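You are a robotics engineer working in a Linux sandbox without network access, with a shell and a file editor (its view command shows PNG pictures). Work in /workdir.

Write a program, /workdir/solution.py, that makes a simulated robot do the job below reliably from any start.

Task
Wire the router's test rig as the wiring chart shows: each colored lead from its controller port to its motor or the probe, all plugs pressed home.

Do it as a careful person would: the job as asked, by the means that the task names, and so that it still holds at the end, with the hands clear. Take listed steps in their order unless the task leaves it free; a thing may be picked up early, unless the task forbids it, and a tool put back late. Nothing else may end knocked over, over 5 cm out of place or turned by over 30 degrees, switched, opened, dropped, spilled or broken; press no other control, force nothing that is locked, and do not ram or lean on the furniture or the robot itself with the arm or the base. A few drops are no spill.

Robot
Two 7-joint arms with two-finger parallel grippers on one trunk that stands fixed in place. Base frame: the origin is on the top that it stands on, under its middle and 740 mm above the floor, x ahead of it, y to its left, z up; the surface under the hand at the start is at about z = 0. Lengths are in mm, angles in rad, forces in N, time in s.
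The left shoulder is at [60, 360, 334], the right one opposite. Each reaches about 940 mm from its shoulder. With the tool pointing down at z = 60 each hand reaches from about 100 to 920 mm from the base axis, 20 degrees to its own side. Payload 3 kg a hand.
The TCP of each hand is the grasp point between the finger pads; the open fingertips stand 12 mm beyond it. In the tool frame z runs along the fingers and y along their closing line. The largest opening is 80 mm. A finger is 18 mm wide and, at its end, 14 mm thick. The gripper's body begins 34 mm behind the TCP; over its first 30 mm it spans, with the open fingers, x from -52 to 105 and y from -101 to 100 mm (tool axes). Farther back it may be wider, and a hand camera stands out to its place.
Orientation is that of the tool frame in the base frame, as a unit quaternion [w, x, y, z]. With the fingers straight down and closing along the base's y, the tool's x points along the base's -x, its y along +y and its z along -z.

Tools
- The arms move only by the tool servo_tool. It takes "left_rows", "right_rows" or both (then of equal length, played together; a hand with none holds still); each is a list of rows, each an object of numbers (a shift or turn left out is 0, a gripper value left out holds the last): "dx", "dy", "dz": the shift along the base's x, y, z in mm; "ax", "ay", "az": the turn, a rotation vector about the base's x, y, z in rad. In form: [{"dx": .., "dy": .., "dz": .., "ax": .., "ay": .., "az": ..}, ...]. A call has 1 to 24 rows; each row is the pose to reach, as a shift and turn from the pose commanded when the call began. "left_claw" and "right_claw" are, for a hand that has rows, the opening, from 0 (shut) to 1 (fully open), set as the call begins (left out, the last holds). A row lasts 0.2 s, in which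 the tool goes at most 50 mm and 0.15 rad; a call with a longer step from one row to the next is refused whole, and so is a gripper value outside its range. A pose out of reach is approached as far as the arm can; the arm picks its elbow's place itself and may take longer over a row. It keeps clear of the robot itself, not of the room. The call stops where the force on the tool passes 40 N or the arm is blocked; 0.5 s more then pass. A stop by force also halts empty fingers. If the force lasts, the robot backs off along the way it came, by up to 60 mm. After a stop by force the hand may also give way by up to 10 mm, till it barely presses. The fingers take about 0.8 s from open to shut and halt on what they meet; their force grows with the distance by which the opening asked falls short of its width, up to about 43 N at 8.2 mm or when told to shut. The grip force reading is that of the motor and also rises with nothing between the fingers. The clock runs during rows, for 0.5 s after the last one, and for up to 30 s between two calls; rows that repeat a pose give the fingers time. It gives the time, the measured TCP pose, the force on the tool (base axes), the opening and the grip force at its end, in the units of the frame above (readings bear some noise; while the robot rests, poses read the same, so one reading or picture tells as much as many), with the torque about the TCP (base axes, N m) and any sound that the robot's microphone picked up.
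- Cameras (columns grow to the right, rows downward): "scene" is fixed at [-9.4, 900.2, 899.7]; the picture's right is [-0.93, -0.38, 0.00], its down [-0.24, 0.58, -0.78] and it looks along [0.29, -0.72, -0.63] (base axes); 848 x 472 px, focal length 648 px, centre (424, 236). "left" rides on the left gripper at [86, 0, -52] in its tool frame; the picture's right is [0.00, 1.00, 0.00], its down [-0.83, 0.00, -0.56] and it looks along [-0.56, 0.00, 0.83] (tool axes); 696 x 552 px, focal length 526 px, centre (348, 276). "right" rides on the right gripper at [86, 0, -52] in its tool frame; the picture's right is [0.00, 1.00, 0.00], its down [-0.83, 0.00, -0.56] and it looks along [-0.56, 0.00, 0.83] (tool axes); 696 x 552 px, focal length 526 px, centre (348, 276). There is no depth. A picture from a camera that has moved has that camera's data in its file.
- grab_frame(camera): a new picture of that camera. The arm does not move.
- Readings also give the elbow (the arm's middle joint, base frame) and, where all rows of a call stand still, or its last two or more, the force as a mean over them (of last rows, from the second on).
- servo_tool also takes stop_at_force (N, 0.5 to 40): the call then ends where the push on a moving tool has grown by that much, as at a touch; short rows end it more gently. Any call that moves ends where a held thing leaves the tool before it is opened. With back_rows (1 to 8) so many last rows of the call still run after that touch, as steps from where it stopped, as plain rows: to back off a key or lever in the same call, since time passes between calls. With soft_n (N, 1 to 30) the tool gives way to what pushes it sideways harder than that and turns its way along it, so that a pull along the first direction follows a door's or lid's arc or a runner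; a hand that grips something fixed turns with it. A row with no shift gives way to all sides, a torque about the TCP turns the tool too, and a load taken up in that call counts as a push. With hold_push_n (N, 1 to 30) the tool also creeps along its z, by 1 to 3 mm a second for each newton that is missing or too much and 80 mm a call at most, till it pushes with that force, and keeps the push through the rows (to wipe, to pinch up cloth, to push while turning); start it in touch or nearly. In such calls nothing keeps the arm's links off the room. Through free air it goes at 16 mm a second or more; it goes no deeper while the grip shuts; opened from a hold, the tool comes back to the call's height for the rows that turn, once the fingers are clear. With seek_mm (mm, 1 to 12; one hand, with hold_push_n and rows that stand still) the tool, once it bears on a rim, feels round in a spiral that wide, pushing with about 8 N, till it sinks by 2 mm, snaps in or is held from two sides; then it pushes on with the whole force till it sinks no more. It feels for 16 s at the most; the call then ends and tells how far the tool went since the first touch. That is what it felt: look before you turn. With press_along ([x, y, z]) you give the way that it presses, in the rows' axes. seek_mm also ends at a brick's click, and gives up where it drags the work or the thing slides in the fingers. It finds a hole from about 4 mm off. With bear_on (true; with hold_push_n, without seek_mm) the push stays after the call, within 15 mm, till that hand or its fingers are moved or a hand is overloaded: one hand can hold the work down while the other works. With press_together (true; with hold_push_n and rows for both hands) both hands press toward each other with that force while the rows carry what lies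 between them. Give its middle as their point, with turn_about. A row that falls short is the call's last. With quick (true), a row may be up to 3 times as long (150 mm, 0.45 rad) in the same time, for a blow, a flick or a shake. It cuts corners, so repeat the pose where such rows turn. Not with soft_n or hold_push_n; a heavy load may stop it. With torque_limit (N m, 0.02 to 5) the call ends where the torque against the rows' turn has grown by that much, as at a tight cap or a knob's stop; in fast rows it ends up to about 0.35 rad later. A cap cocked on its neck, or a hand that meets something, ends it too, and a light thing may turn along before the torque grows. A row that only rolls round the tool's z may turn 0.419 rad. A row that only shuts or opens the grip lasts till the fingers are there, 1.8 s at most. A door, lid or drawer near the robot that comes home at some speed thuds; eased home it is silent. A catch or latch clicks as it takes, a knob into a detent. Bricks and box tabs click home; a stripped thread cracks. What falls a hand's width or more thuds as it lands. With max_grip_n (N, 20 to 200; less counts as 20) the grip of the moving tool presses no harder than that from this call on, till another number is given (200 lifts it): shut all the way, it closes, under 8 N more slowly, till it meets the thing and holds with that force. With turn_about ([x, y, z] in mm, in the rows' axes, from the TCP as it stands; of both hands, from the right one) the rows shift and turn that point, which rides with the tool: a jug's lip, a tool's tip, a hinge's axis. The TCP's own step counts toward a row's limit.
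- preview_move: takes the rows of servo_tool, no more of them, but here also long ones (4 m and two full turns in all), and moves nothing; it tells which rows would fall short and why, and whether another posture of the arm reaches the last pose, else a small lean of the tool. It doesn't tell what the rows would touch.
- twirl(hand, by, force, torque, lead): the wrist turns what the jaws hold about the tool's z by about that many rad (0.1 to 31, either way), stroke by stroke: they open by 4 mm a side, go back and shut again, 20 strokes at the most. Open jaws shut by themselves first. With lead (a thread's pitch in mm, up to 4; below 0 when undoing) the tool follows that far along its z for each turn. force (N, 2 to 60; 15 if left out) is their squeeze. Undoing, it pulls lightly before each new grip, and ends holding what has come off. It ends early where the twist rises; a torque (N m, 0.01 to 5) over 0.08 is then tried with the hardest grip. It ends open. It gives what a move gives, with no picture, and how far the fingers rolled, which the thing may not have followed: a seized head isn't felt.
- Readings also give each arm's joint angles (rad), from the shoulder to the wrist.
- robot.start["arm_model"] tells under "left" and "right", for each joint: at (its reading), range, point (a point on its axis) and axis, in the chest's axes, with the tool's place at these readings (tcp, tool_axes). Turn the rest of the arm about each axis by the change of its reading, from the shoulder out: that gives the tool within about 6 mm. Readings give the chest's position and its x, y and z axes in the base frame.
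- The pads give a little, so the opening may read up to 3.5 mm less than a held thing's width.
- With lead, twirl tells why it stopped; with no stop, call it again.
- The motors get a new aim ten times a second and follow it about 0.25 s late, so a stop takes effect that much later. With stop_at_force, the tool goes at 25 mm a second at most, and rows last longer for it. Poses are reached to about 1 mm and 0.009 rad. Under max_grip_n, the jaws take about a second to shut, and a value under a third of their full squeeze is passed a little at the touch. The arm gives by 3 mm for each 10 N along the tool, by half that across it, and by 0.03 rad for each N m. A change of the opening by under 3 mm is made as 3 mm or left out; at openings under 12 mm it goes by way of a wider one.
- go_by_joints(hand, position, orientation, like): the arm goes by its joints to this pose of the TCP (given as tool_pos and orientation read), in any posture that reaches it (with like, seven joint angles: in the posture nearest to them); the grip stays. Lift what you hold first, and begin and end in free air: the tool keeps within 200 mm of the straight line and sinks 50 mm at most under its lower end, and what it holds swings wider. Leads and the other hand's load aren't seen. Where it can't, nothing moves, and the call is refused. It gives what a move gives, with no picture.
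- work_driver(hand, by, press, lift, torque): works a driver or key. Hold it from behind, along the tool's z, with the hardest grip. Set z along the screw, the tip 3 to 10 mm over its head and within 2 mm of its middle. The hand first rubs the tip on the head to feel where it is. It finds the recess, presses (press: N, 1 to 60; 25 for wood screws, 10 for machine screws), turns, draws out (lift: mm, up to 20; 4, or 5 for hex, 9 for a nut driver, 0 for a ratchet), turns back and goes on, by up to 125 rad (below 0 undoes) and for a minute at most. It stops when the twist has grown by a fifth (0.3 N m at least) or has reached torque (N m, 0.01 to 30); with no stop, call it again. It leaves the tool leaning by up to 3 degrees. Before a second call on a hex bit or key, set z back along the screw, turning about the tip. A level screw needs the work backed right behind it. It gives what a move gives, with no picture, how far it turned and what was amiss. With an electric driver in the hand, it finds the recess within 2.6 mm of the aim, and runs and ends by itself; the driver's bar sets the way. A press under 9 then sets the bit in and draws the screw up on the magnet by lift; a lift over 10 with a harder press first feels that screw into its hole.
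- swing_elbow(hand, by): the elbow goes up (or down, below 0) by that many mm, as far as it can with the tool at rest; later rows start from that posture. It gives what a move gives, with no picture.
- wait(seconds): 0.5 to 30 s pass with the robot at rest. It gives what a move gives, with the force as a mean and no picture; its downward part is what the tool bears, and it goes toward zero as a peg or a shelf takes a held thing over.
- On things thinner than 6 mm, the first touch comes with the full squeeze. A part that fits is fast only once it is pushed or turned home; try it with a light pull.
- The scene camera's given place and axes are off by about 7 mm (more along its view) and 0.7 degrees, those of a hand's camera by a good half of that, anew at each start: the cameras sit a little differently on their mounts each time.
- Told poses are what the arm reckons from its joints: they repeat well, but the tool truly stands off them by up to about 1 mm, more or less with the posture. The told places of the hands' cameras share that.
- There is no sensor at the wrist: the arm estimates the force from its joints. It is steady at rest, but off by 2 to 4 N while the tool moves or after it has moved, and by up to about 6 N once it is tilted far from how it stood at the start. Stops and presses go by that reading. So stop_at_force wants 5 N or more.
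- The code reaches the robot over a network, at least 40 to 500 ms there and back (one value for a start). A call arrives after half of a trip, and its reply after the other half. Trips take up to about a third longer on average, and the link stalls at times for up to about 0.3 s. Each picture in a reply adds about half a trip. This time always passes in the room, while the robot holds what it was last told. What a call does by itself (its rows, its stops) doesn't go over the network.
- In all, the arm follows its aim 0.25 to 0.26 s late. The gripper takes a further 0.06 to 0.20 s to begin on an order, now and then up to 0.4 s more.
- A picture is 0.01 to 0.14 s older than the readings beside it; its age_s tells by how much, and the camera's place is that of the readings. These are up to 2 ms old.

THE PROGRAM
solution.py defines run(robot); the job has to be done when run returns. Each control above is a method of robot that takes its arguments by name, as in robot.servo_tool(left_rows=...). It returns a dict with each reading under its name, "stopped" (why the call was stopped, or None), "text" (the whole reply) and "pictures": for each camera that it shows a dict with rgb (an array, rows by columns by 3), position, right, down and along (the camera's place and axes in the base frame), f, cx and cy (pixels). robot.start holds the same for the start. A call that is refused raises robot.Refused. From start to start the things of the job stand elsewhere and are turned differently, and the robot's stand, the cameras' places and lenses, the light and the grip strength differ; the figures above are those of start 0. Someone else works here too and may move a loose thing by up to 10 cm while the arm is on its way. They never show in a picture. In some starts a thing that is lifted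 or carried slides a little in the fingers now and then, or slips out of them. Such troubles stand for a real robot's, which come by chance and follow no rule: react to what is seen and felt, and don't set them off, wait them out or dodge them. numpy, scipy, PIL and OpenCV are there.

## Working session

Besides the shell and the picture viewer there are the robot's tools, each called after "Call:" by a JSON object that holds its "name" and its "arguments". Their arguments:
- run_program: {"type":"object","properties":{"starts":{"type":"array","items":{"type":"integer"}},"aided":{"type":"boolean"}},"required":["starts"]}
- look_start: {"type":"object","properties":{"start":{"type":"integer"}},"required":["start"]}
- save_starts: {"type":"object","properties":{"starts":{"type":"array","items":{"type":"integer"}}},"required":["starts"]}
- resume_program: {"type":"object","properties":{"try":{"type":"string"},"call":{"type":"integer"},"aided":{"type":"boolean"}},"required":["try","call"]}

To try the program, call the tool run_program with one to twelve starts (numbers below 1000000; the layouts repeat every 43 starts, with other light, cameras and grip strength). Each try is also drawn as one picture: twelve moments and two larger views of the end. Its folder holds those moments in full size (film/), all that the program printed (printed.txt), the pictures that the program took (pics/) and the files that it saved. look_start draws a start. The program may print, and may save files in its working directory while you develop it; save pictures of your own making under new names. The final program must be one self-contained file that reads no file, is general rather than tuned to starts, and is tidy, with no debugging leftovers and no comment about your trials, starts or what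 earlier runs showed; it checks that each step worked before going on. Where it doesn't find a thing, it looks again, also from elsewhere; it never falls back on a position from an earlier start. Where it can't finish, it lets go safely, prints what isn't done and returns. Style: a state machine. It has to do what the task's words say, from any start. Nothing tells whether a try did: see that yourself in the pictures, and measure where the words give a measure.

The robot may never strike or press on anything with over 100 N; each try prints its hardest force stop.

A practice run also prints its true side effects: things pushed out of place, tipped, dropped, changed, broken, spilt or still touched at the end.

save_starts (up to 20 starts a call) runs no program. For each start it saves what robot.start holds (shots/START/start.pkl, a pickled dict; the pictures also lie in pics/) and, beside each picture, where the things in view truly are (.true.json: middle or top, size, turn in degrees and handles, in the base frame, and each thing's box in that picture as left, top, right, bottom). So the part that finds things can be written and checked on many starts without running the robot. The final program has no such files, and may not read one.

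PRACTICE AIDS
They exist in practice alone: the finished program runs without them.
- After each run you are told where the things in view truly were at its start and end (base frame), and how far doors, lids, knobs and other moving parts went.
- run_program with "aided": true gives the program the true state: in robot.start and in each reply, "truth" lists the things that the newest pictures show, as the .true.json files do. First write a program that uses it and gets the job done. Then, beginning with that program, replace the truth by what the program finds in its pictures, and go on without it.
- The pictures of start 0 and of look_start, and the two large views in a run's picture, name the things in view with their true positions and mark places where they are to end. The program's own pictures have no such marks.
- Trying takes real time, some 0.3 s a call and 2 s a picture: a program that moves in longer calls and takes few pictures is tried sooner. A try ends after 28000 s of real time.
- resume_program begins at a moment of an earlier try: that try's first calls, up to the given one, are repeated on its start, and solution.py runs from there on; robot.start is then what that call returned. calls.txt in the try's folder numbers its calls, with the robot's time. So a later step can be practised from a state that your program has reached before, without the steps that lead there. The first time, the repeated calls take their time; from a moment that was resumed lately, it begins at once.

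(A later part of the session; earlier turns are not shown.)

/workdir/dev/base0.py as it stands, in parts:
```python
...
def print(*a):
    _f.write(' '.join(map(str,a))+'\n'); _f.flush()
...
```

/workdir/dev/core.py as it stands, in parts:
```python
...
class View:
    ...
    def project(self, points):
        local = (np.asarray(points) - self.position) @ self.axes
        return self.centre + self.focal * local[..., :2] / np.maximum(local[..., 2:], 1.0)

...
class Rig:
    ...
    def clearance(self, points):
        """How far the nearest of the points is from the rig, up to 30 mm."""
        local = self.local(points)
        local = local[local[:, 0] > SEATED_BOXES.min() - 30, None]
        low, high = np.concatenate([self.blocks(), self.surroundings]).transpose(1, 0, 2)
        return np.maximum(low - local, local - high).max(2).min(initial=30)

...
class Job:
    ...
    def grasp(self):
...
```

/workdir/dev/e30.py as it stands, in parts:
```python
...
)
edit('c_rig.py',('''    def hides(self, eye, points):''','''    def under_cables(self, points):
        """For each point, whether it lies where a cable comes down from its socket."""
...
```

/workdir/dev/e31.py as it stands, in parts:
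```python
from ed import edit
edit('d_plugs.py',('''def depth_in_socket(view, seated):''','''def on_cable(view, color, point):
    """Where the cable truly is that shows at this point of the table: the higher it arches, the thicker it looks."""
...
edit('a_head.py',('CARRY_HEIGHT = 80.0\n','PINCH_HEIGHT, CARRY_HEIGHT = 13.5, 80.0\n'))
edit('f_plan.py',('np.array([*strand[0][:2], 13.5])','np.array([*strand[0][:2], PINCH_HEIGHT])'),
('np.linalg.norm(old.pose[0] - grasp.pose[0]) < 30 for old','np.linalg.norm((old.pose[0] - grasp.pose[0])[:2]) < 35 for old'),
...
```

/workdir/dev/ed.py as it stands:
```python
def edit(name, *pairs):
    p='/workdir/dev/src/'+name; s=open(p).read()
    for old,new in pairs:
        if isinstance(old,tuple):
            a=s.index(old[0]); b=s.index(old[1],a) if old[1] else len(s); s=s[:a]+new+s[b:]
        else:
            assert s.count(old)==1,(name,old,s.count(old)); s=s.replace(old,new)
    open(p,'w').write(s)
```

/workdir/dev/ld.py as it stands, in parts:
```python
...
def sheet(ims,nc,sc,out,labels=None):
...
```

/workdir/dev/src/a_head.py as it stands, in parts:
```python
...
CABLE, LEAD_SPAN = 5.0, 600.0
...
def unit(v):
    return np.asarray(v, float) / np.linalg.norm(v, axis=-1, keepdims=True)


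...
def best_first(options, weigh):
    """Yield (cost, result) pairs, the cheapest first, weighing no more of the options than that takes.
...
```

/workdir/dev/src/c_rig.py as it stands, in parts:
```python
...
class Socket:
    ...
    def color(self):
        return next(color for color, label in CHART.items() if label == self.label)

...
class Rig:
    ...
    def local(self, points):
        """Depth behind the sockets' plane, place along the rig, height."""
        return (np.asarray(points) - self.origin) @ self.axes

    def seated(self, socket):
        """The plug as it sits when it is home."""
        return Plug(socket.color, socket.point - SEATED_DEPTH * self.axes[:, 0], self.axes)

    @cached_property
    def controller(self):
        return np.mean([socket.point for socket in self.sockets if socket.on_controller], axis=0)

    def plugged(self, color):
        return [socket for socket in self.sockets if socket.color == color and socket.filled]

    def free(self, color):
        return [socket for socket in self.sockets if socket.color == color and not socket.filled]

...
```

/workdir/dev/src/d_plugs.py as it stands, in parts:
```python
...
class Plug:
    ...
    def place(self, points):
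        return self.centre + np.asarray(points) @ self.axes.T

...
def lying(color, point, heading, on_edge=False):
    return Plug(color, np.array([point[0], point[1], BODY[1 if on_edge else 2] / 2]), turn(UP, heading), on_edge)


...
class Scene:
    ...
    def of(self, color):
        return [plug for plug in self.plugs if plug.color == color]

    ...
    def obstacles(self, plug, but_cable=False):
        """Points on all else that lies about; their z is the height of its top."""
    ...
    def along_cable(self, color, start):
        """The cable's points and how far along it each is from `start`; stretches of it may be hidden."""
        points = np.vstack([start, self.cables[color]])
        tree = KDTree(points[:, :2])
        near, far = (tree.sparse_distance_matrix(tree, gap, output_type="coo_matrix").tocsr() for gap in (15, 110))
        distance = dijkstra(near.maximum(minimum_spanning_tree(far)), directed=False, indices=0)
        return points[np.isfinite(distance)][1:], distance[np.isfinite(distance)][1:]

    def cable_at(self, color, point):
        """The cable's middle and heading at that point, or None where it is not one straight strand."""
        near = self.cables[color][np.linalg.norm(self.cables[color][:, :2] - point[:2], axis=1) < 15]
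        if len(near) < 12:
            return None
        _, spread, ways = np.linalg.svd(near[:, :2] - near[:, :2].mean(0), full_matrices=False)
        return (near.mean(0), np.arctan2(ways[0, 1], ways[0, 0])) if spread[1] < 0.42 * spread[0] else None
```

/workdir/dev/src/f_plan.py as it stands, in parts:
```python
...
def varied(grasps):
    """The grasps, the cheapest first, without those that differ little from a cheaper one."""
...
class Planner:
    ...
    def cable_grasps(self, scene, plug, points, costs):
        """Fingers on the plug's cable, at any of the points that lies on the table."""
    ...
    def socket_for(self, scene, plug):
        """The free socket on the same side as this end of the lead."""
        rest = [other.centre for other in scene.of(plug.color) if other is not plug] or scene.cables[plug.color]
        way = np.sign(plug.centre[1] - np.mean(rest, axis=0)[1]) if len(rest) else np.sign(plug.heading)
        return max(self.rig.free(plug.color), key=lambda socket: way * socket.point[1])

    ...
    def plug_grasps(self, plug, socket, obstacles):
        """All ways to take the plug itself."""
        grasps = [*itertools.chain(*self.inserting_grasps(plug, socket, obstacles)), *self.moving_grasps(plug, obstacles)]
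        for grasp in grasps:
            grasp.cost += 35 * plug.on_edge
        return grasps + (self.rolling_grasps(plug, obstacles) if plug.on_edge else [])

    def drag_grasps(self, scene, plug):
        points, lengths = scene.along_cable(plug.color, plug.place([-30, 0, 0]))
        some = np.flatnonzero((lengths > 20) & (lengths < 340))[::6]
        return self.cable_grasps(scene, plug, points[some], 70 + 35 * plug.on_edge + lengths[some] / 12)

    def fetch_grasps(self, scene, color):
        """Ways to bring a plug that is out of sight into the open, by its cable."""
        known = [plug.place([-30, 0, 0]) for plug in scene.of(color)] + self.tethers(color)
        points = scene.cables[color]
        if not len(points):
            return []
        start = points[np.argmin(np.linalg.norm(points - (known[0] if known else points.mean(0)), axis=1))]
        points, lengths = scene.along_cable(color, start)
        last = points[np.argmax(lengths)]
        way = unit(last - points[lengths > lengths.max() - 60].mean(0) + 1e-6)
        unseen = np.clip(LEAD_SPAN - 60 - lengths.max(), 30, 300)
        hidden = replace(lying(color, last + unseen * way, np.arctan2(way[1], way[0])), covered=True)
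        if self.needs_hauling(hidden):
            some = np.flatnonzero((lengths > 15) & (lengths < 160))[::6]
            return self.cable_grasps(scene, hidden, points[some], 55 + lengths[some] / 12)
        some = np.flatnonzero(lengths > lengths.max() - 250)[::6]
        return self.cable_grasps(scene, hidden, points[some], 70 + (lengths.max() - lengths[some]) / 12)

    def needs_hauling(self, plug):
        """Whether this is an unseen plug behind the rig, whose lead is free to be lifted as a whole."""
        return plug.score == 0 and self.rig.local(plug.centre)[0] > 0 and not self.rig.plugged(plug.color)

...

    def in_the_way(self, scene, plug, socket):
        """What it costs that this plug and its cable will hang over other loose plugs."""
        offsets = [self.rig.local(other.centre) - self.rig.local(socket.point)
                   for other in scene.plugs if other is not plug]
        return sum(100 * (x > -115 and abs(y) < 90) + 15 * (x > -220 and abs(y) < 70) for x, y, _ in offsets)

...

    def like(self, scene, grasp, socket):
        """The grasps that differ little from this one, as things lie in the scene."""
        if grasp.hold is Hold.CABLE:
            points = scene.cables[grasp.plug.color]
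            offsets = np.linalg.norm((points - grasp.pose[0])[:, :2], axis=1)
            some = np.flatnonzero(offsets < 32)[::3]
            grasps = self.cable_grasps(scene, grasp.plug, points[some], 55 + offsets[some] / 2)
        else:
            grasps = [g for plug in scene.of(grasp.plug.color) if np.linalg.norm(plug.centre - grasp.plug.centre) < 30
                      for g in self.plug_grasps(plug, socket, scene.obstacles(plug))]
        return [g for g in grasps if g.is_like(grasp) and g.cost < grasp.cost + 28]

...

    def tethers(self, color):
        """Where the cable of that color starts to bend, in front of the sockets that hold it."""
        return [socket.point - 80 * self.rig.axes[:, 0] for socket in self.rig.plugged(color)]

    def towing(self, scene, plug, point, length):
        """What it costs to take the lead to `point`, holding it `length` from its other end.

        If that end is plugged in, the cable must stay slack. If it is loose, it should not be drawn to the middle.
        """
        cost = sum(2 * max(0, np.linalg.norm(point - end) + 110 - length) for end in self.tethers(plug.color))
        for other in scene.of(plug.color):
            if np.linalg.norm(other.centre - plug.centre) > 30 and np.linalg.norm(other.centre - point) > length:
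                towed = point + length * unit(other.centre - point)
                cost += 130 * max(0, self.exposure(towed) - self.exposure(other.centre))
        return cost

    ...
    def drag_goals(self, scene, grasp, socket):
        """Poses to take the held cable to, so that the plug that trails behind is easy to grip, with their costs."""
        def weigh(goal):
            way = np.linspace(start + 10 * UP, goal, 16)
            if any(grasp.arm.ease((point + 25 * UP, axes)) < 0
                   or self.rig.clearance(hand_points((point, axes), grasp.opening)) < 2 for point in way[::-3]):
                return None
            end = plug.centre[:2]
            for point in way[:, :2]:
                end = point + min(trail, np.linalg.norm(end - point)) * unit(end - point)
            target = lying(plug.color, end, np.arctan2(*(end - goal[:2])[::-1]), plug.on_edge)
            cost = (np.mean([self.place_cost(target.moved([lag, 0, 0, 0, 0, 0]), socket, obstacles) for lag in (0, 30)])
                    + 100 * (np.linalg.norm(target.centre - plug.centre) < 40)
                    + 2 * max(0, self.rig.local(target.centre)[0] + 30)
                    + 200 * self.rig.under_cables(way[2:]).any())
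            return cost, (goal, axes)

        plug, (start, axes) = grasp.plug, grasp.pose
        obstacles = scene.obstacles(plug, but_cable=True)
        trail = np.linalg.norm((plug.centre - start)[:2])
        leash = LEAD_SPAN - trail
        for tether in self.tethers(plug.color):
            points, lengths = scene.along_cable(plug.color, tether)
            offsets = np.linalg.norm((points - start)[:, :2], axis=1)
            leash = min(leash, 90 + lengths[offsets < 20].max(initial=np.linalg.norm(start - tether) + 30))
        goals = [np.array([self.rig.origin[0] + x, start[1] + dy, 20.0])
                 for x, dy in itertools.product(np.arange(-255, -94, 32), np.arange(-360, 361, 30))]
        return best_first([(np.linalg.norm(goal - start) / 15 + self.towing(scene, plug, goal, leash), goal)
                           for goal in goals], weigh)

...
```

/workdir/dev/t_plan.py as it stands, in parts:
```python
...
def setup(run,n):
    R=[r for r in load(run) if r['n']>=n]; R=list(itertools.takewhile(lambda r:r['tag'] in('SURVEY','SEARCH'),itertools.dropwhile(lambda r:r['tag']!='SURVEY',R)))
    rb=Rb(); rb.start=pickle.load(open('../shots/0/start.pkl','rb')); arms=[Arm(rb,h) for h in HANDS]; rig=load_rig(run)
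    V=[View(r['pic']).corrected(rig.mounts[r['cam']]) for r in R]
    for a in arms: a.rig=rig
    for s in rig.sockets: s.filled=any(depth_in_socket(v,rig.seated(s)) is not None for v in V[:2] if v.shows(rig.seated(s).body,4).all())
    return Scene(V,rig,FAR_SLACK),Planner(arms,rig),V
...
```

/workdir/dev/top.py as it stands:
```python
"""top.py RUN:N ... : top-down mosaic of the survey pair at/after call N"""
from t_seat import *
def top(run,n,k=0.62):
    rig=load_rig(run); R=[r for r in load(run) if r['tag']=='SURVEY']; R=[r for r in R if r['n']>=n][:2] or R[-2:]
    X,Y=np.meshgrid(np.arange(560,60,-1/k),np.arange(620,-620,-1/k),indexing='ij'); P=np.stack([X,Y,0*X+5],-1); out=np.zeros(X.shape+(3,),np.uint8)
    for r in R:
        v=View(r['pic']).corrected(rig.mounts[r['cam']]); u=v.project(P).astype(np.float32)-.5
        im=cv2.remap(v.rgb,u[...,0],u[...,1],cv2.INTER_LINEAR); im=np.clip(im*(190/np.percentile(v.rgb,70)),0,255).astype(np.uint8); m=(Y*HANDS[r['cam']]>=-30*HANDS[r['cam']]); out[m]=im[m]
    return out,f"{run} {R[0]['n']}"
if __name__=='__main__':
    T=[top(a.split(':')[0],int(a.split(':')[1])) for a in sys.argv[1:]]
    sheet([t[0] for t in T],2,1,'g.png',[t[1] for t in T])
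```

View /workdir/dev/g.png

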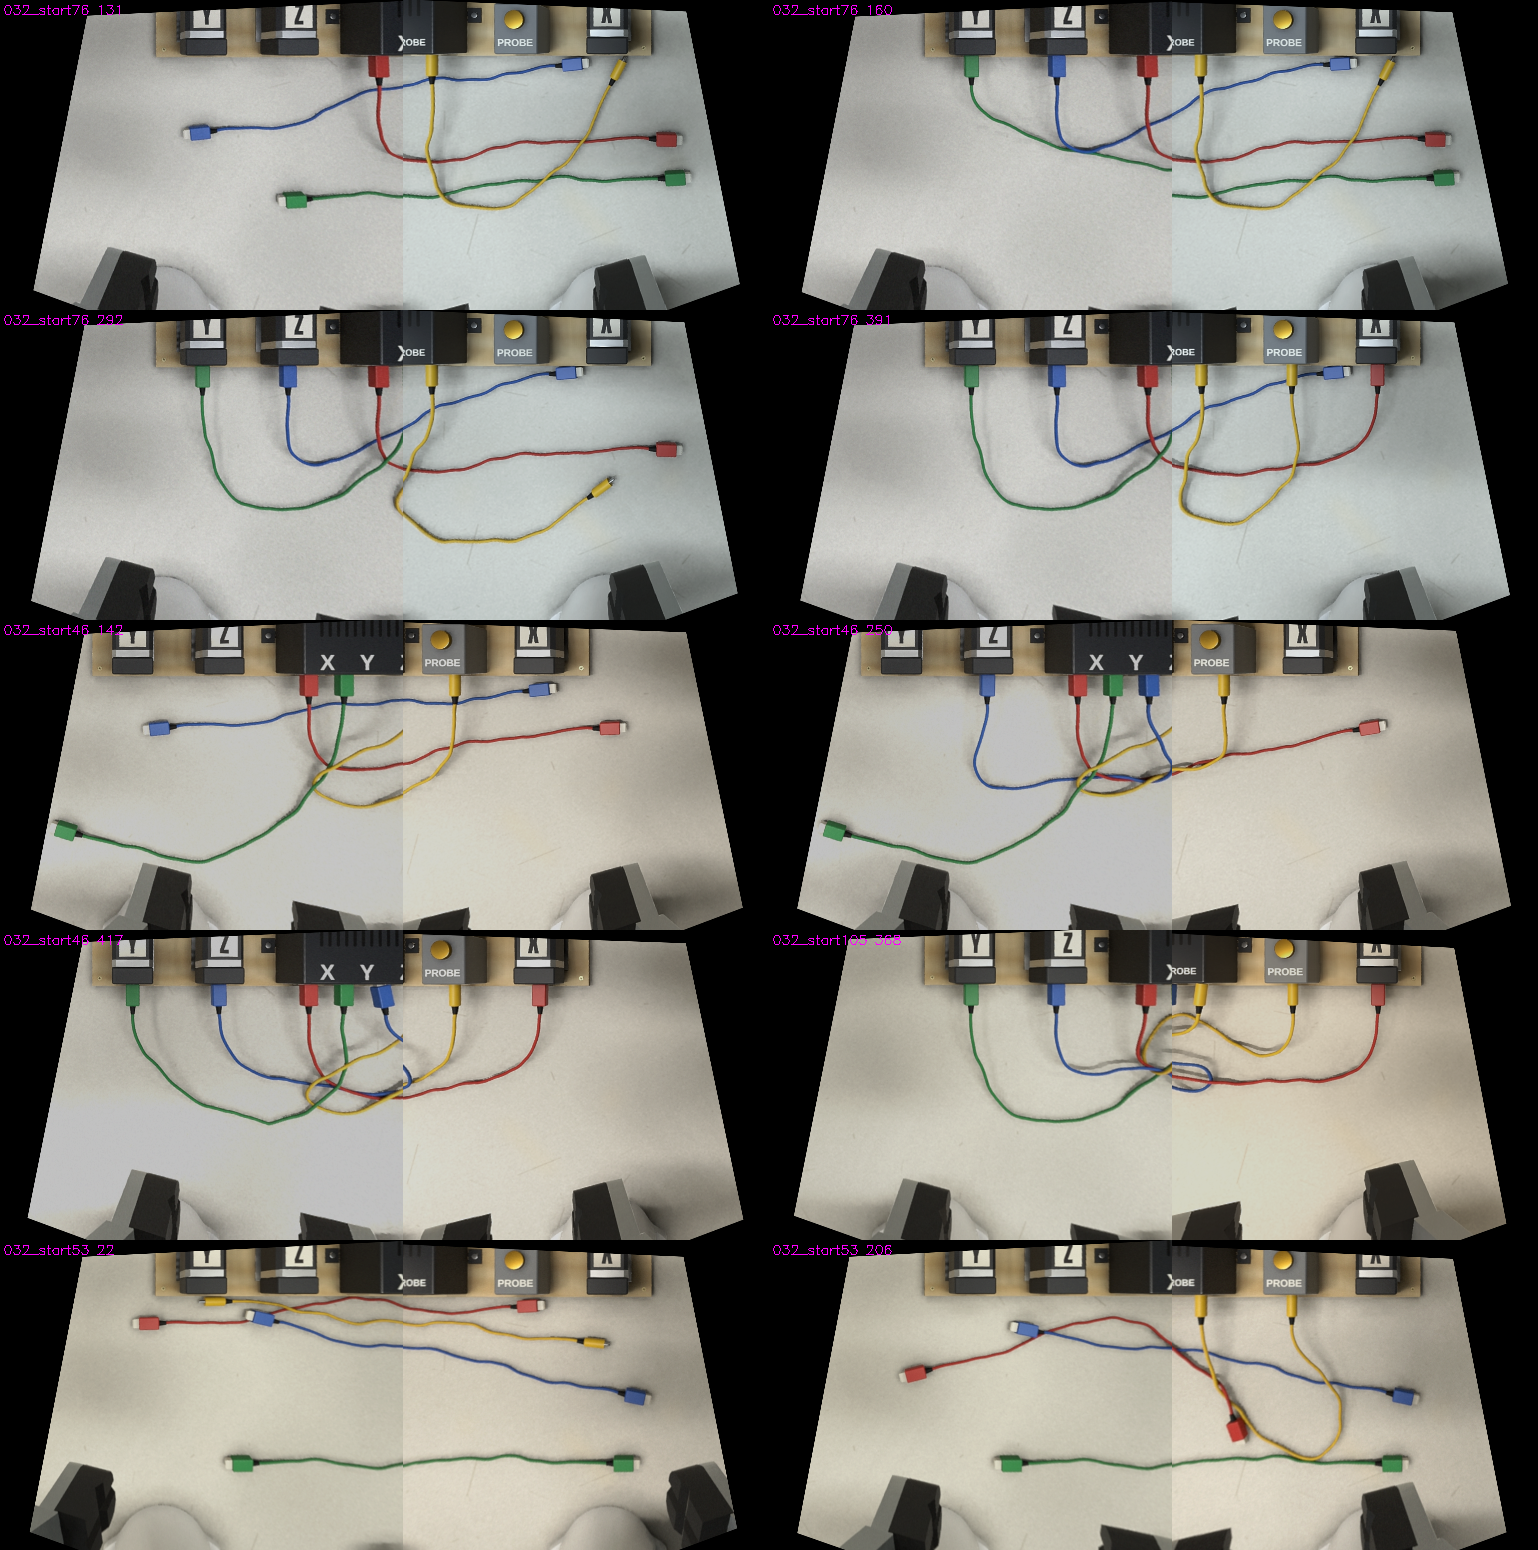

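```bash
cd /workdir/dev; cp -r src src_032; cat > e32.py <<'E'
from ed import edit
edit('f_plan.py',
(('    def fetch_grasps(self, scene, color):','    def needs_hauling'),'''    def fetch_grasps(self, scene, plug):
        """Ways to bring a plug that is out of sight into the open, by its cable."""
        points, lengths = scene.from_known_end(plug.color)
        if self.needs_hauling(plug):
            some = np.flatnonzero((lengths > 15) & (lengths < 160))[::6]
            return self.cable_grasps(scene, plug, points[some], 10 + lengths[some] / 12)
        some = np.flatnonzero(lengths > lengths.max() - 250)[::6]
        return self.cable_grasps(scene, plug, points[some], 70 + (lengths.max() - lengths[some]) / 12)

'''),
(('    def in_the_way(self, scene, plug, socket):','    def like('),'''    def hooking(self, scene, plug, socket, post):
        """What it costs to take the plug to its socket while its cable runs under the one that hangs from `post`.

        Taken past that cable it hooks round it, and even beside it it must curl tightly.
        """
        points = self.rig.local(scene.cables[plug.color]) - self.rig.local(post.point)
        under = np.interp(-points[np.abs(points[:, 1]) < 15, 0].max(initial=-LEAD_SPAN), [130, 260], [1, 0])
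        start, end = self.rig.local([plug.centre, socket.point])[:, 1] - self.rig.local(post.point)[1]
        if start * end > 0:
            return 40 * under * (abs(end) < 70 and not plug.is_round)
        return under * (10 if not socket.on_controller else 35 if plug.is_round and post.on_controller else 100)

    def pinning(self, scene, plug, other):
        """What it costs that lifting the plug would throw aside the other one, whose cable lies across its own."""
        crossings = [point for color, point in scene.crossings[plug.color] if color == other.color]
        points, lengths = scene.along_cable(plug.color, plug.place([-30, 0, 0]))
        costs = [0]
        for crossing in crossings:
            along = lengths[np.linalg.norm(points - crossing, axis=1) < 25].min(initial=LEAD_SPAN)
            lifted = 3 if self.needs_hauling(plug) else np.interp(along, [130, 330], [1, 0])
            costs.append(80 * lifted * np.interp(np.linalg.norm(other.centre - crossing), [180, 380], [1, 0]))
        return max(costs)

    def harm(self, scene, plug, socket, other, its_socket):
        """What it costs to plug in one end while the other is still loose.

        Its cable may bury another lead's plug. A curl in it may stand its own flat plug on edge.
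        """
        if other.color != plug.color:
            x, y, _ = self.rig.local(other.centre) - self.rig.local(socket.point)
            burying = 100 * np.interp(abs(y), [60, 130], [1, 0]) * np.interp(-x, [180, 280], [1, 0])
            return burying + self.hooking(scene, other, its_socket, socket) + self.pinning(scene, plug, other)
        if self.needs_hauling(other):
            return 1000
        if not socket.on_controller:
            return 30 + self.towing(scene, plug, socket.point, LEAD_SPAN - 100)
        posts = [post for post in self.rig.sockets if post.filled and post.on_controller and not plug.is_round]
        return 0.6 * sum(self.hooking(scene, plug, socket, post) for post in posts)

    def haste(self, scene, ends):
        """For each (plug, socket), how much more harm the best order of work does if it has to begin with that one."""
        @cache
        def first(i, rest):
            return harms[i, list(rest)].sum() + min((first(j, rest - {j}) for j in rest), default=0)

        harms = np.array([[0 if end is other else self.harm(scene, *end, *other) for other in ends] for end in ends])
        totals = [first(i, frozenset(range(len(ends))) - {i}) for i in range(len(ends))]
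        return [total - min(totals) for total in totals]

    def choices(self, scene):
        """Grasps, each with the socket that its plug is meant for and the tool's goals, the best first."""
        def weigh(option):
            goals = self.goals(scene, *option)
            best = next(goals, None)
            return best and (0.7 * max(0, best[0] - 25), (*option, itertools.chain([best], goals)))

        unseen = [scene.unseen_plug(color) for color in scene.missing if len(scene.cables[color])]
        ends = [(plug, self.socket_for(scene, plug)) for plug in scene.plugs + unseen]
        options = []
        for (plug, socket), haste in zip(ends, self.haste(scene, ends)):
            if plug in unseen:
                grasps = self.fetch_grasps(scene, plug)
            else:
                grasps = self.plug_grasps(plug, socket, scene.obstacles(plug)) + self.drag_grasps(scene, plug)
            options += [(grasp.cost + haste, (grasp, socket)) for grasp in varied(grasps)]
        return (choice for _, choice in best_first(options, weigh))

'''),
(('    def tethers(self, color):','    def towing'),''),
('for end in self.tethers(plug.color))','for end in self.rig.tethers(plug.color))'),
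('for tether in self.tethers(plug.color):','for tether in self.rig.tethers(plug.color):'),
)
edit('c_rig.py',('''    @cached_property
    def housings(self):''','''    def tethers(self, color):
        """Where the cable of that color starts to bend, in front of the sockets that hold it."""
        return [socket.point - 80 * self.axes[:, 0] for socket in self.plugged(color)]

    @cached_property
    def housings(self):'''))
edit('d_plugs.py',('''    def cable_at(self, color, point):''','''    def from_known_end(self, color):
        """The same from the end of a lead that is known, when its other plug is out of sight."""
        points = self.cables[color]
        known = [*(plug.place([-30, 0, 0]) for plug in self.of(color)), *self.rig.tethers(color), points.mean(0)]
        return self.along_cable(color, points[np.argmin(np.linalg.norm(points - known[0], axis=1))])

    def unseen_plug(self, color):
        """A guess at a plug that is out of sight: beyond the last that shows of its cable."""
        points, lengths = self.from_known_end(color)
        last = points[np.argmax(lengths)]
        way = unit(last - points[lengths > lengths.max() - 60].mean(0) + 1e-6)
        unseen = np.clip(LEAD_SPAN - 60 - lengths.max(), 30, 300)
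        return replace(lying(color, last + unseen * way, np.arctan2(way[1], way[0])), covered=True)

    def cable_at(self, color, point):'''))
E
python3 e32.py; ./build.sh log; ls ../runs/*/rig.pkl | wc -l
cat > t_order.py <<'E'
"""t_order.py RUN:N ...: best order of work"""
from t_plan import *
def order(run,n,verbose=False):
    sc,P,V=setup(run,n)
    unseen=[sc.unseen_plug(c) for c in sc.missing if len(sc.cables[c])]
    ends=[(p,P.socket_for(sc,p)) for p in sc.plugs+unseen]
    H=np.array([[0 if e is o else P.harm(sc,*e,*o) for o in ends] for e in ends])
    nm=[p.color[0]+'mc'[s.on_controller]+'?'*(p in unseen) for p,s in ends]
    best=min(itertools.permutations(range(len(ends))),key=lambda o:np.triu(H[np.ix_(o,o)]).sum())
    h=P.haste(sc,ends)
    print(run,n,' '.join(nm[i] for i in best),'| %d |'%np.triu(H[np.ix_(best,best)]).sum(),' '.join('%s:%d'%(nm[i],h[i]) for i in np.argsort(h)[:5]))
    if verbose: print(nm); print(H.round())
    return ' '.join(nm[i] for i in best)
if __name__=='__main__':
    for a in sys.argv[1:]: order(a.split(':')[0],int(a.split(':')[1]),len(sys.argv)<3)
E
python3 t_order.py $(cd ../runs; for d in 032_* 029_start{4,5,32,42}; do echo $d:0; done); python3 t_order.py 032_start127:191; python3 t_plan.py 5 032_start127:191 032_start127:228
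```

```text
built 1789
90
032_start105 0 gc bc yc rc ym gm bm rm | 251 | gc:0 rc:29 bc:38 yc:132 ym:230
032_start127 0 bc yc ym rc? gc rm bm gm | 463 | bc:0 gc:44 yc:65 rc?:94 bm:151
032_start44 0 gc bc yc rc bm ym rm gm | 331 | gc:0 rc:25 bc:60 yc:140 bm:302
032_start46 0 bc yc rc bm gc gm ym rm | 28 | bc:0 rc:29 yc:71 gc:109 ym:156
032_start50 0 bc yc rc gc rm bm gm ym | 84 | bc:0 rc:34 gc:61 yc:68 rm:233
032_start53 0 bc yc rc bm ym gc rm gm | 150 | bc:0 yc:65 rc:94 gc:115 ym:130
032_start65 0 rc gc bc yc bm gm ym rm | 340 | rc:0 bc:0 gc:5 yc:55 ym:189
032_start72 0 bc yc rc bm gc gm ym rm | 229 | bc:0 rc:35 yc:65 gc:82 ym:154
032_start76 0 bc yc rc gc bm gm ym rm | 184 | bc:0 gc:32 rc:33 yc:63 ym:249
032_start77 0 bc yc rc bm gc gm rm ym | 72 | bc:0 rc:29 gc:71 yc:79 ym:209
032_start78 0 gc bc yc rc bm gm ym rm | 128 | gc:0 rc:2 bc:8 rm:129 yc:135
032_start79 0 gc bc yc rc rm bm gm ym | 346 | gc:0 bc:14 rc:77 yc:78 bm:230
029_start4 0 bc yc rc bm gc gm ym rm | 175 | bc:0 yc:69 rc:71 gc:95 rm:188
029_start5 0 bc yc rc gc bm gm rm ym | 250 | bc:0 yc:67 gc:70 rc:110 bm:196
029_start32 0 bc yc rc bm gc ym gm | 185 | bc:0 rc:18 gc:18 yc:65 ym:283
029_start42 0 bc yc rc bm gc gm ym rm | 139 | bc:0 rc:35 gc:59 yc:65 ym:149
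032_start127 191 rc? bm gm ym rm | 36 | rc?:0 rm:53 ym:79 gm:100 bm:140
['rm', 'bm', 'gm', 'ym', 'rc?']
[[  0.   0.   0.  40.  30.]
 [  0.   0.   0.  20. 140.]
 [  0. 100.   0.   0.   0.]
 [ 17.  33.   0.   0.  66.]
 [  0.   0.   0.   0.   0.]]
032_start127 191 ['red'] 00111000
   red [ 318. -305.]   X  SIDES  back left [ 319. -302.] 9 -> [ 455. -264.] 0 3.7s
   yellow [ 313. -122.]   PROBE  SIDES   right [ 315. -120.] 3 -> [ 455. -139.] 0 3.7s
   yellow [ 313. -122.]   PROBE  SIDES  back left [ 315. -120.] 7 -> [ 455. -139.] 0 3.7s
   red [ 318. -305.]   X  SIDES   right [ 319. -302.] 35 -> [ 455. -264.] 0 3.7s
   red [ 318. -305.]   X  ENDS   left [ 323. -306.] 37 -> [ 320. -307.] 12 4.6s
032_start127 228 ['red'] 01111000
   red [ 318. -305.]   X  SIDES  back left [ 319. -302.] 9 -> [ 455. -264.] 0 1.9s
   red [ 318. -305.]   X  SIDES   right [ 319. -302.] 35 -> [ 455. -264.] 0 1.9s
   red [ 318. -305.]   X  ENDS   left [ 323. -306.] 37 -> [ 320. -306.] 12 2.8s
   red [ 318. -305.]   X  ENDS   left [ 313. -304.] 38 -> [ 322. -304.] 13 3.7s
   red [ 318. -305.]   X  ENDS   right [ 326. -306.] 45 -> [ 382. -329.] 18 5.4s
```

```bash
cd /workdir/dev; cat > t12.py <<'E'
from t_plan import *
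for run,n in [('032_start127',0),('032_start127',116),('032_start127',160),('032_start127',191),('029_start84',0),('029_start84',191)]:
    sc,P,V=setup(run,n); p=sc.unseen_plug('red'); pts,L=sc.from_known_end('red')
    print(run,n,len(V),p.centre.round(),pts[np.argmax(L)],L.max().round(),sc.cables['red'][:,0].max(), len(pts), len(sc.cables['red']))
sc,P,V=setup('032_start127',191)
ims=[]
for v in V[:8]:
    im=v.rgb.copy()
    for u in v.project(sc.cables['red']).astype(int): cv2.circle(im,tuple(u),1,(255,0,255),-1)
    ims.append(im)
sheet(ims[1::2],2,1,'g.png',['']*4)
E
python3 t12.py
```

```text
032_start127 0 8 [571. 138.   8.] [472.5  80.    2.5] 426.0 472.5 789 789
032_start127 116 8 [525. 191.   8.] [472.5  70.    2.5] 408.0 472.5 751 751
032_start127 160 8 [527. 188.   8.] [472.5  70.    2.5] 410.0 472.5 767 767
032_start127 191 8 [455. 235.   8.] [455.   70.    2.5] 375.0 472.5 517 517
029_start84 0 8 [556. 158.   8.] [472.5  75.    2.5] 422.0 475.0 833 833
029_start84 191 8 [522. 188.   8.] [472.5  62.5   2.5] 405.0 475.0 819 819
```

View /workdir/dev/g.png

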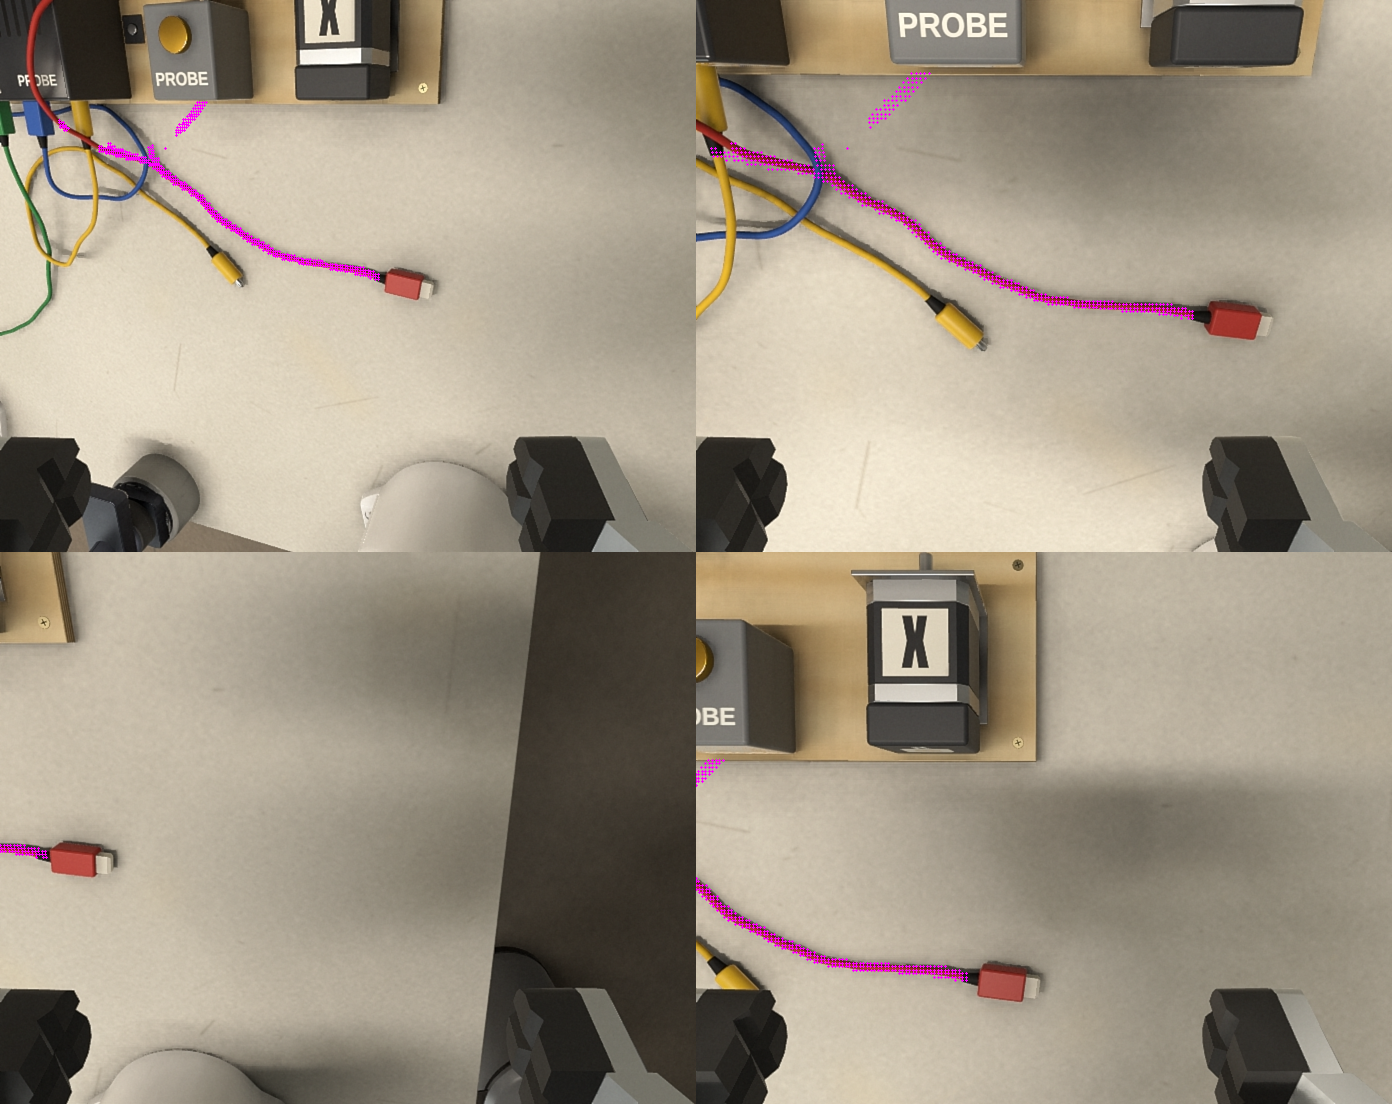

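```bash
cd /workdir/dev; cat > e33.py <<'E'
from ed import edit
edit('d_plugs.py',('''        return replace(lying(color, last + unseen * way''','''        if unseen > 90 and self.rig.clearance([last + 35 * self.rig.axes[:, 0]]) < 0:
            way = self.rig.axes[:, 0]
        return replace(lying(color, last + unseen * way'''),
('''beyond the last that shows of its cable."""''','''beyond the last that shows of its cable, or behind the rig."""'''))
E
python3 e33.py; ./build.sh log; python3 t_order.py 032_start127:0 032_start127:116 032_start127:191;  python3 t_plan.py 3 032_start127:0 032_start127:191; python3 lg.py 032_start78 160 186 330 j;  python3 lg.py 032_start44 585 593 330
```

```text
built 1791
032_start127 0 rc? bc yc gc ym rm bm gm | 558 | rc?:0 bc:36 ym:72 gc:81 yc:90
032_start127 116 ym rc? yc bm rm gm | 235 | ym:0 yc:10 rc?:175 bm:186 gm:293
032_start127 191 ym rc? bm gm rm | 123 | ym:0 bm:27 gm:99 rc?:152 rm:1023
032_start127 0 ['red'] 00000000
   red [587.  80.] cov  X ctl CABLE   left [ 327. -283.] 17 -> [335. 197.] 0 3.1s
   red [587.  80.] cov  X ctl CABLE   left [ 328. -238.] 20 -> [335. 242.] 0 3.1s
   red [587.  80.] cov  X ctl CABLE   left [ 332. -192.] 24 -> [335. 288.] 0 3.1s
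032_start127 191 ['red'] 00111000
   yellow [ 313. -122.]   PROBE  SIDES   right [ 315. -120.] 3 -> [ 455. -139.] 0 3.6s
   yellow [ 313. -122.]   PROBE  SIDES  back left [ 315. -120.] 7 -> [ 455. -139.] 0 3.6s
   yellow [ 313. -122.]   PROBE  ENDS   left [ 308. -116.] 34 -> [ 308. -119.] 13 5.3s
#161 t=240.2 l n=11 [414.6,374.4,380.2] F [1.7,1.6,1.5] w 31.1 j [0.6,-1.0,-0.7,2.7,-0.3,1.0,-2.9]
scene b(473,370 h84 s1.0) g(235,-285 h-94 s0.9) y(296,-378 h-94 s0.9) g(331,326 h82 s0.6) r(355,-503 h-86 s0.5)  filled 00110100
truth g(331,326,8 h83 t90) g(233,-283,8 h-96 t90) y(457,-158,45 h1 t93) y(295,-376,8 h-94 t90) r(458,-2,46 h0 t89) r(353,-501,8 h-86 t90) b(473,370,8 h84 t90) b(458,-106,47 h0 t88)
PLAN #164 t=243.3 l n=6 [399.3,619.5,400.3] F [0.1,-1.1,1.8] w 31.1 j [0.3,-0.7,-0.8,2.4,-0.5,1.3,-2.7]
#164 t=243.3 r n=6 [400.0,-619.9,400.1] F [1.9,0.4,-1.1] w 27.4 j [0.7,-1.1,-1.0,2.3,-0.9,1.5,-2.4]
grasp SIDES left b(474.0,370.2,7.5 h84 p-0.00 r0.00 s0.96) [473.67 367.22  16.  ] lean 0.20 cost 3 -> the Z motor
INSPECT #168 t=249.6 l n=14 [473.3,366.7,84.9] F [0.4,-1.1,1.4] w 31.1 j [0.3,0.2,-0.3,2.7,-0.5,0.3,-1.2]
grasp SIDES left b(473.4,370.3,7.5 h84 p-0.00 r0.00 s0.95) [473.06 367.37  16.  ] lean 0.20 cost 3 -> the Z motor b(473,370,8 h84 t90) b(458,-106,47 h0 t88)
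GRASP #170 t=250.8 l n=1 [473.4,366.9,85.1] F [0.5,-1.1,1.4] w 31.1 j [0.3,0.2,-0.3,2.7,-0.5,0.3,-1.2]
#171 t=253.6 l n=11 [472.9,367.1,32.0] F [1.0,-1.7,1.7] w 31.1 j [0.3,0.4,-0.3,2.6,-0.5,0.2,-1.2] {'stop_at_force': 12}
#172 t=255.3 l n=6 [473.0,367.4,16.0] F [1.2,-1.6,0.0] w 31.1 j [0.3,0.4,-0.3,2.6,-0.5,0.1,-1.1] {'stop_at_force': 6}
#173 t=256.3 l n=1 [473.0,367.4,16.2] F [1.3,-1.5,0.4] w 19.3 j [0.3,0.4,-0.3,2.6,-0.5,0.1,-1.1]
CARRY #174 t=257.5 l n=3 [472.4,367.5,80.1] F [0.2,-0.8,-1.9] w 18.8 j [0.3,0.2,-0.3,2.7,-0.5,0.3,-1.2]
#176 t=259.4 l n=14 [459.7,302.3,80.2] F [0.7,4.0,0.1] w 18.8 j [0.3,0.2,-0.2,2.7,-0.7,0.2,-1.4]  stopped in row 7 (left hand): the force on the tool passed its limit at 44 N (the readings are from after the
FAILED in CARRY
SET_DOWN #177 t=260.5 l n=3 [424.6,301.4,79.7] F [1.9,0.0,0.8] w 18.8 j [0.4,0.1,-0.3,2.8,-0.8,0.2,-1.2]
#178 t=261.3 l n=1 [424.9,301.6,79.8] F [1.9,-0.1,0.9] w 18.8 j [0.4,0.1,-0.3,2.8,-0.8,0.2,-1.2]
#181 t=265.9 l n=12 [375.7,366.9,69.6] F [1.1,-0.4,0.5] w 18.8 j [0.3,0.1,-0.3,2.9,-0.6,0.3,-0.7]
#182 t=267.2 l n=3 [376.0,367.3,28.7] F [-1.7,2.3,13.3] w 18.8 j [0.3,0.2,-0.4,2.8,-0.7,0.2,-0.6]
#183 t=268.4 l n=6 [375.9,367.2,27.0] F [-0.2,-0.7,1.2] w 18.8 j [0.3,0.3,-0.4,2.8,-0.7,0.2,-0.6] {'stop_at_force': 6} stopped in row 3 (left hand): touch; cp now li
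#184 t=269.5 l n=6 [375.8,367.2,26.5] F [-0.5,-1.1,1.7] w 18.8 j [0.3,0.3,-0.4,2.8,-0.7,0.2,-0.6] {'stop_at_force': 6} stopped in row 3 (left hand): touch; cp now li
RELEASE #185 t=270.5 l n=1 [375.6,367.1,26.2] F [-0.3,-0.9,1.0] w 31.9 j [0.3,0.3,-0.4,2.8,-0.7,0.2,-0.6]
SURVEY #186 t=271.8 l n=3 [375.4,367.4,79.5] F [-0.3,-0.8,-1.0] w 31.9 j [0.3,0.0,-0.3,2.9,-0.6,0.3,-0.7]
grasp ENDS left g(337.3,181.7,7.5 h92 p-0.00 r0.00 s0.34 cov) [332.14 181.6   23.47] lean 0.13 cost 174 -> the Y motor g(336,186,8 h109 t90) g(458,-4,46 h0 t89)
GRASP #586 t=985.1 l n=1 [332.4,181.1,85.3] F [0.7,2.4,-0.3] w 41.0
#587 t=987.8 l n=10 [332.3,181.8,39.7] F [0.3,-0.3,1.1] w 41.0 {'stop_at_force': 12}
#588 t=990.1 l n=8 [332.8,181.0,27.7] F [-0.7,1.7,-0.7] w 41.0 {'stop_at_force': 6} stopped in row 8 (left hand): touch; cp now li
#589 t=991.3 l n=2 [332.5,181.2,27.6] F [-0.3,-0.3,1.5] w 41.0 {'stop_at_force': 6} stopped in row 2 (left hand): touch; cp now li
#590 t=992.6 l n=1 [330.9,182.2,28.1] F [-0.3,1.8,3.4] w 3.4
FAILED in GRASP
RELEASE #591 t=993.7 l n=1 [332.2,181.9,28.6] F [-0.2,-0.3,0.1] w 17.5  stopped in row 1 (left hand): the force on the tool passed its limit at 40 N (the readings are from after the
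SURVEY #592 t=995.2 l n=3 [331.7,181.7,79.5] F [-1.5,-0.1,-1.2] w 12.9
```

```bash
cd /workdir/dev; python3 t_order.py 032_start127:0; python3 top.py 032_start127:0 032_start44:0 032_start65:0 032_start79:0 032_start105:0 032_start78:0
```

```text
032_start127 0 rc? bc yc gc ym rm bm gm | 558 | rc?:0 bc:36 ym:72 gc:81 yc:90
['gc', 'rm', 'bm', 'gm', 'yc', 'ym', 'bc', 'rc?']
[[   0.    0.    0.    0.   35.    0.   40.  100.]
 [  52.    0.    0.    0.    0.   73.  100. 1000.]
 [   0.    3.    0.    8.  126.   32.   30.   22.]
 [ 130.    0.   90.    0.  196.    0.    0.    0.]
 [  31.    0.   50.    0.    0.    0.  100.   61.]
 [  63.   70.   10.    0.   30.    0.  180.   39.]
 [  29.   43.    0.    0.   35.    0.    0.  149.]
 [   7.    0.    0.    0.   35.  240.    0.    0.]]
```

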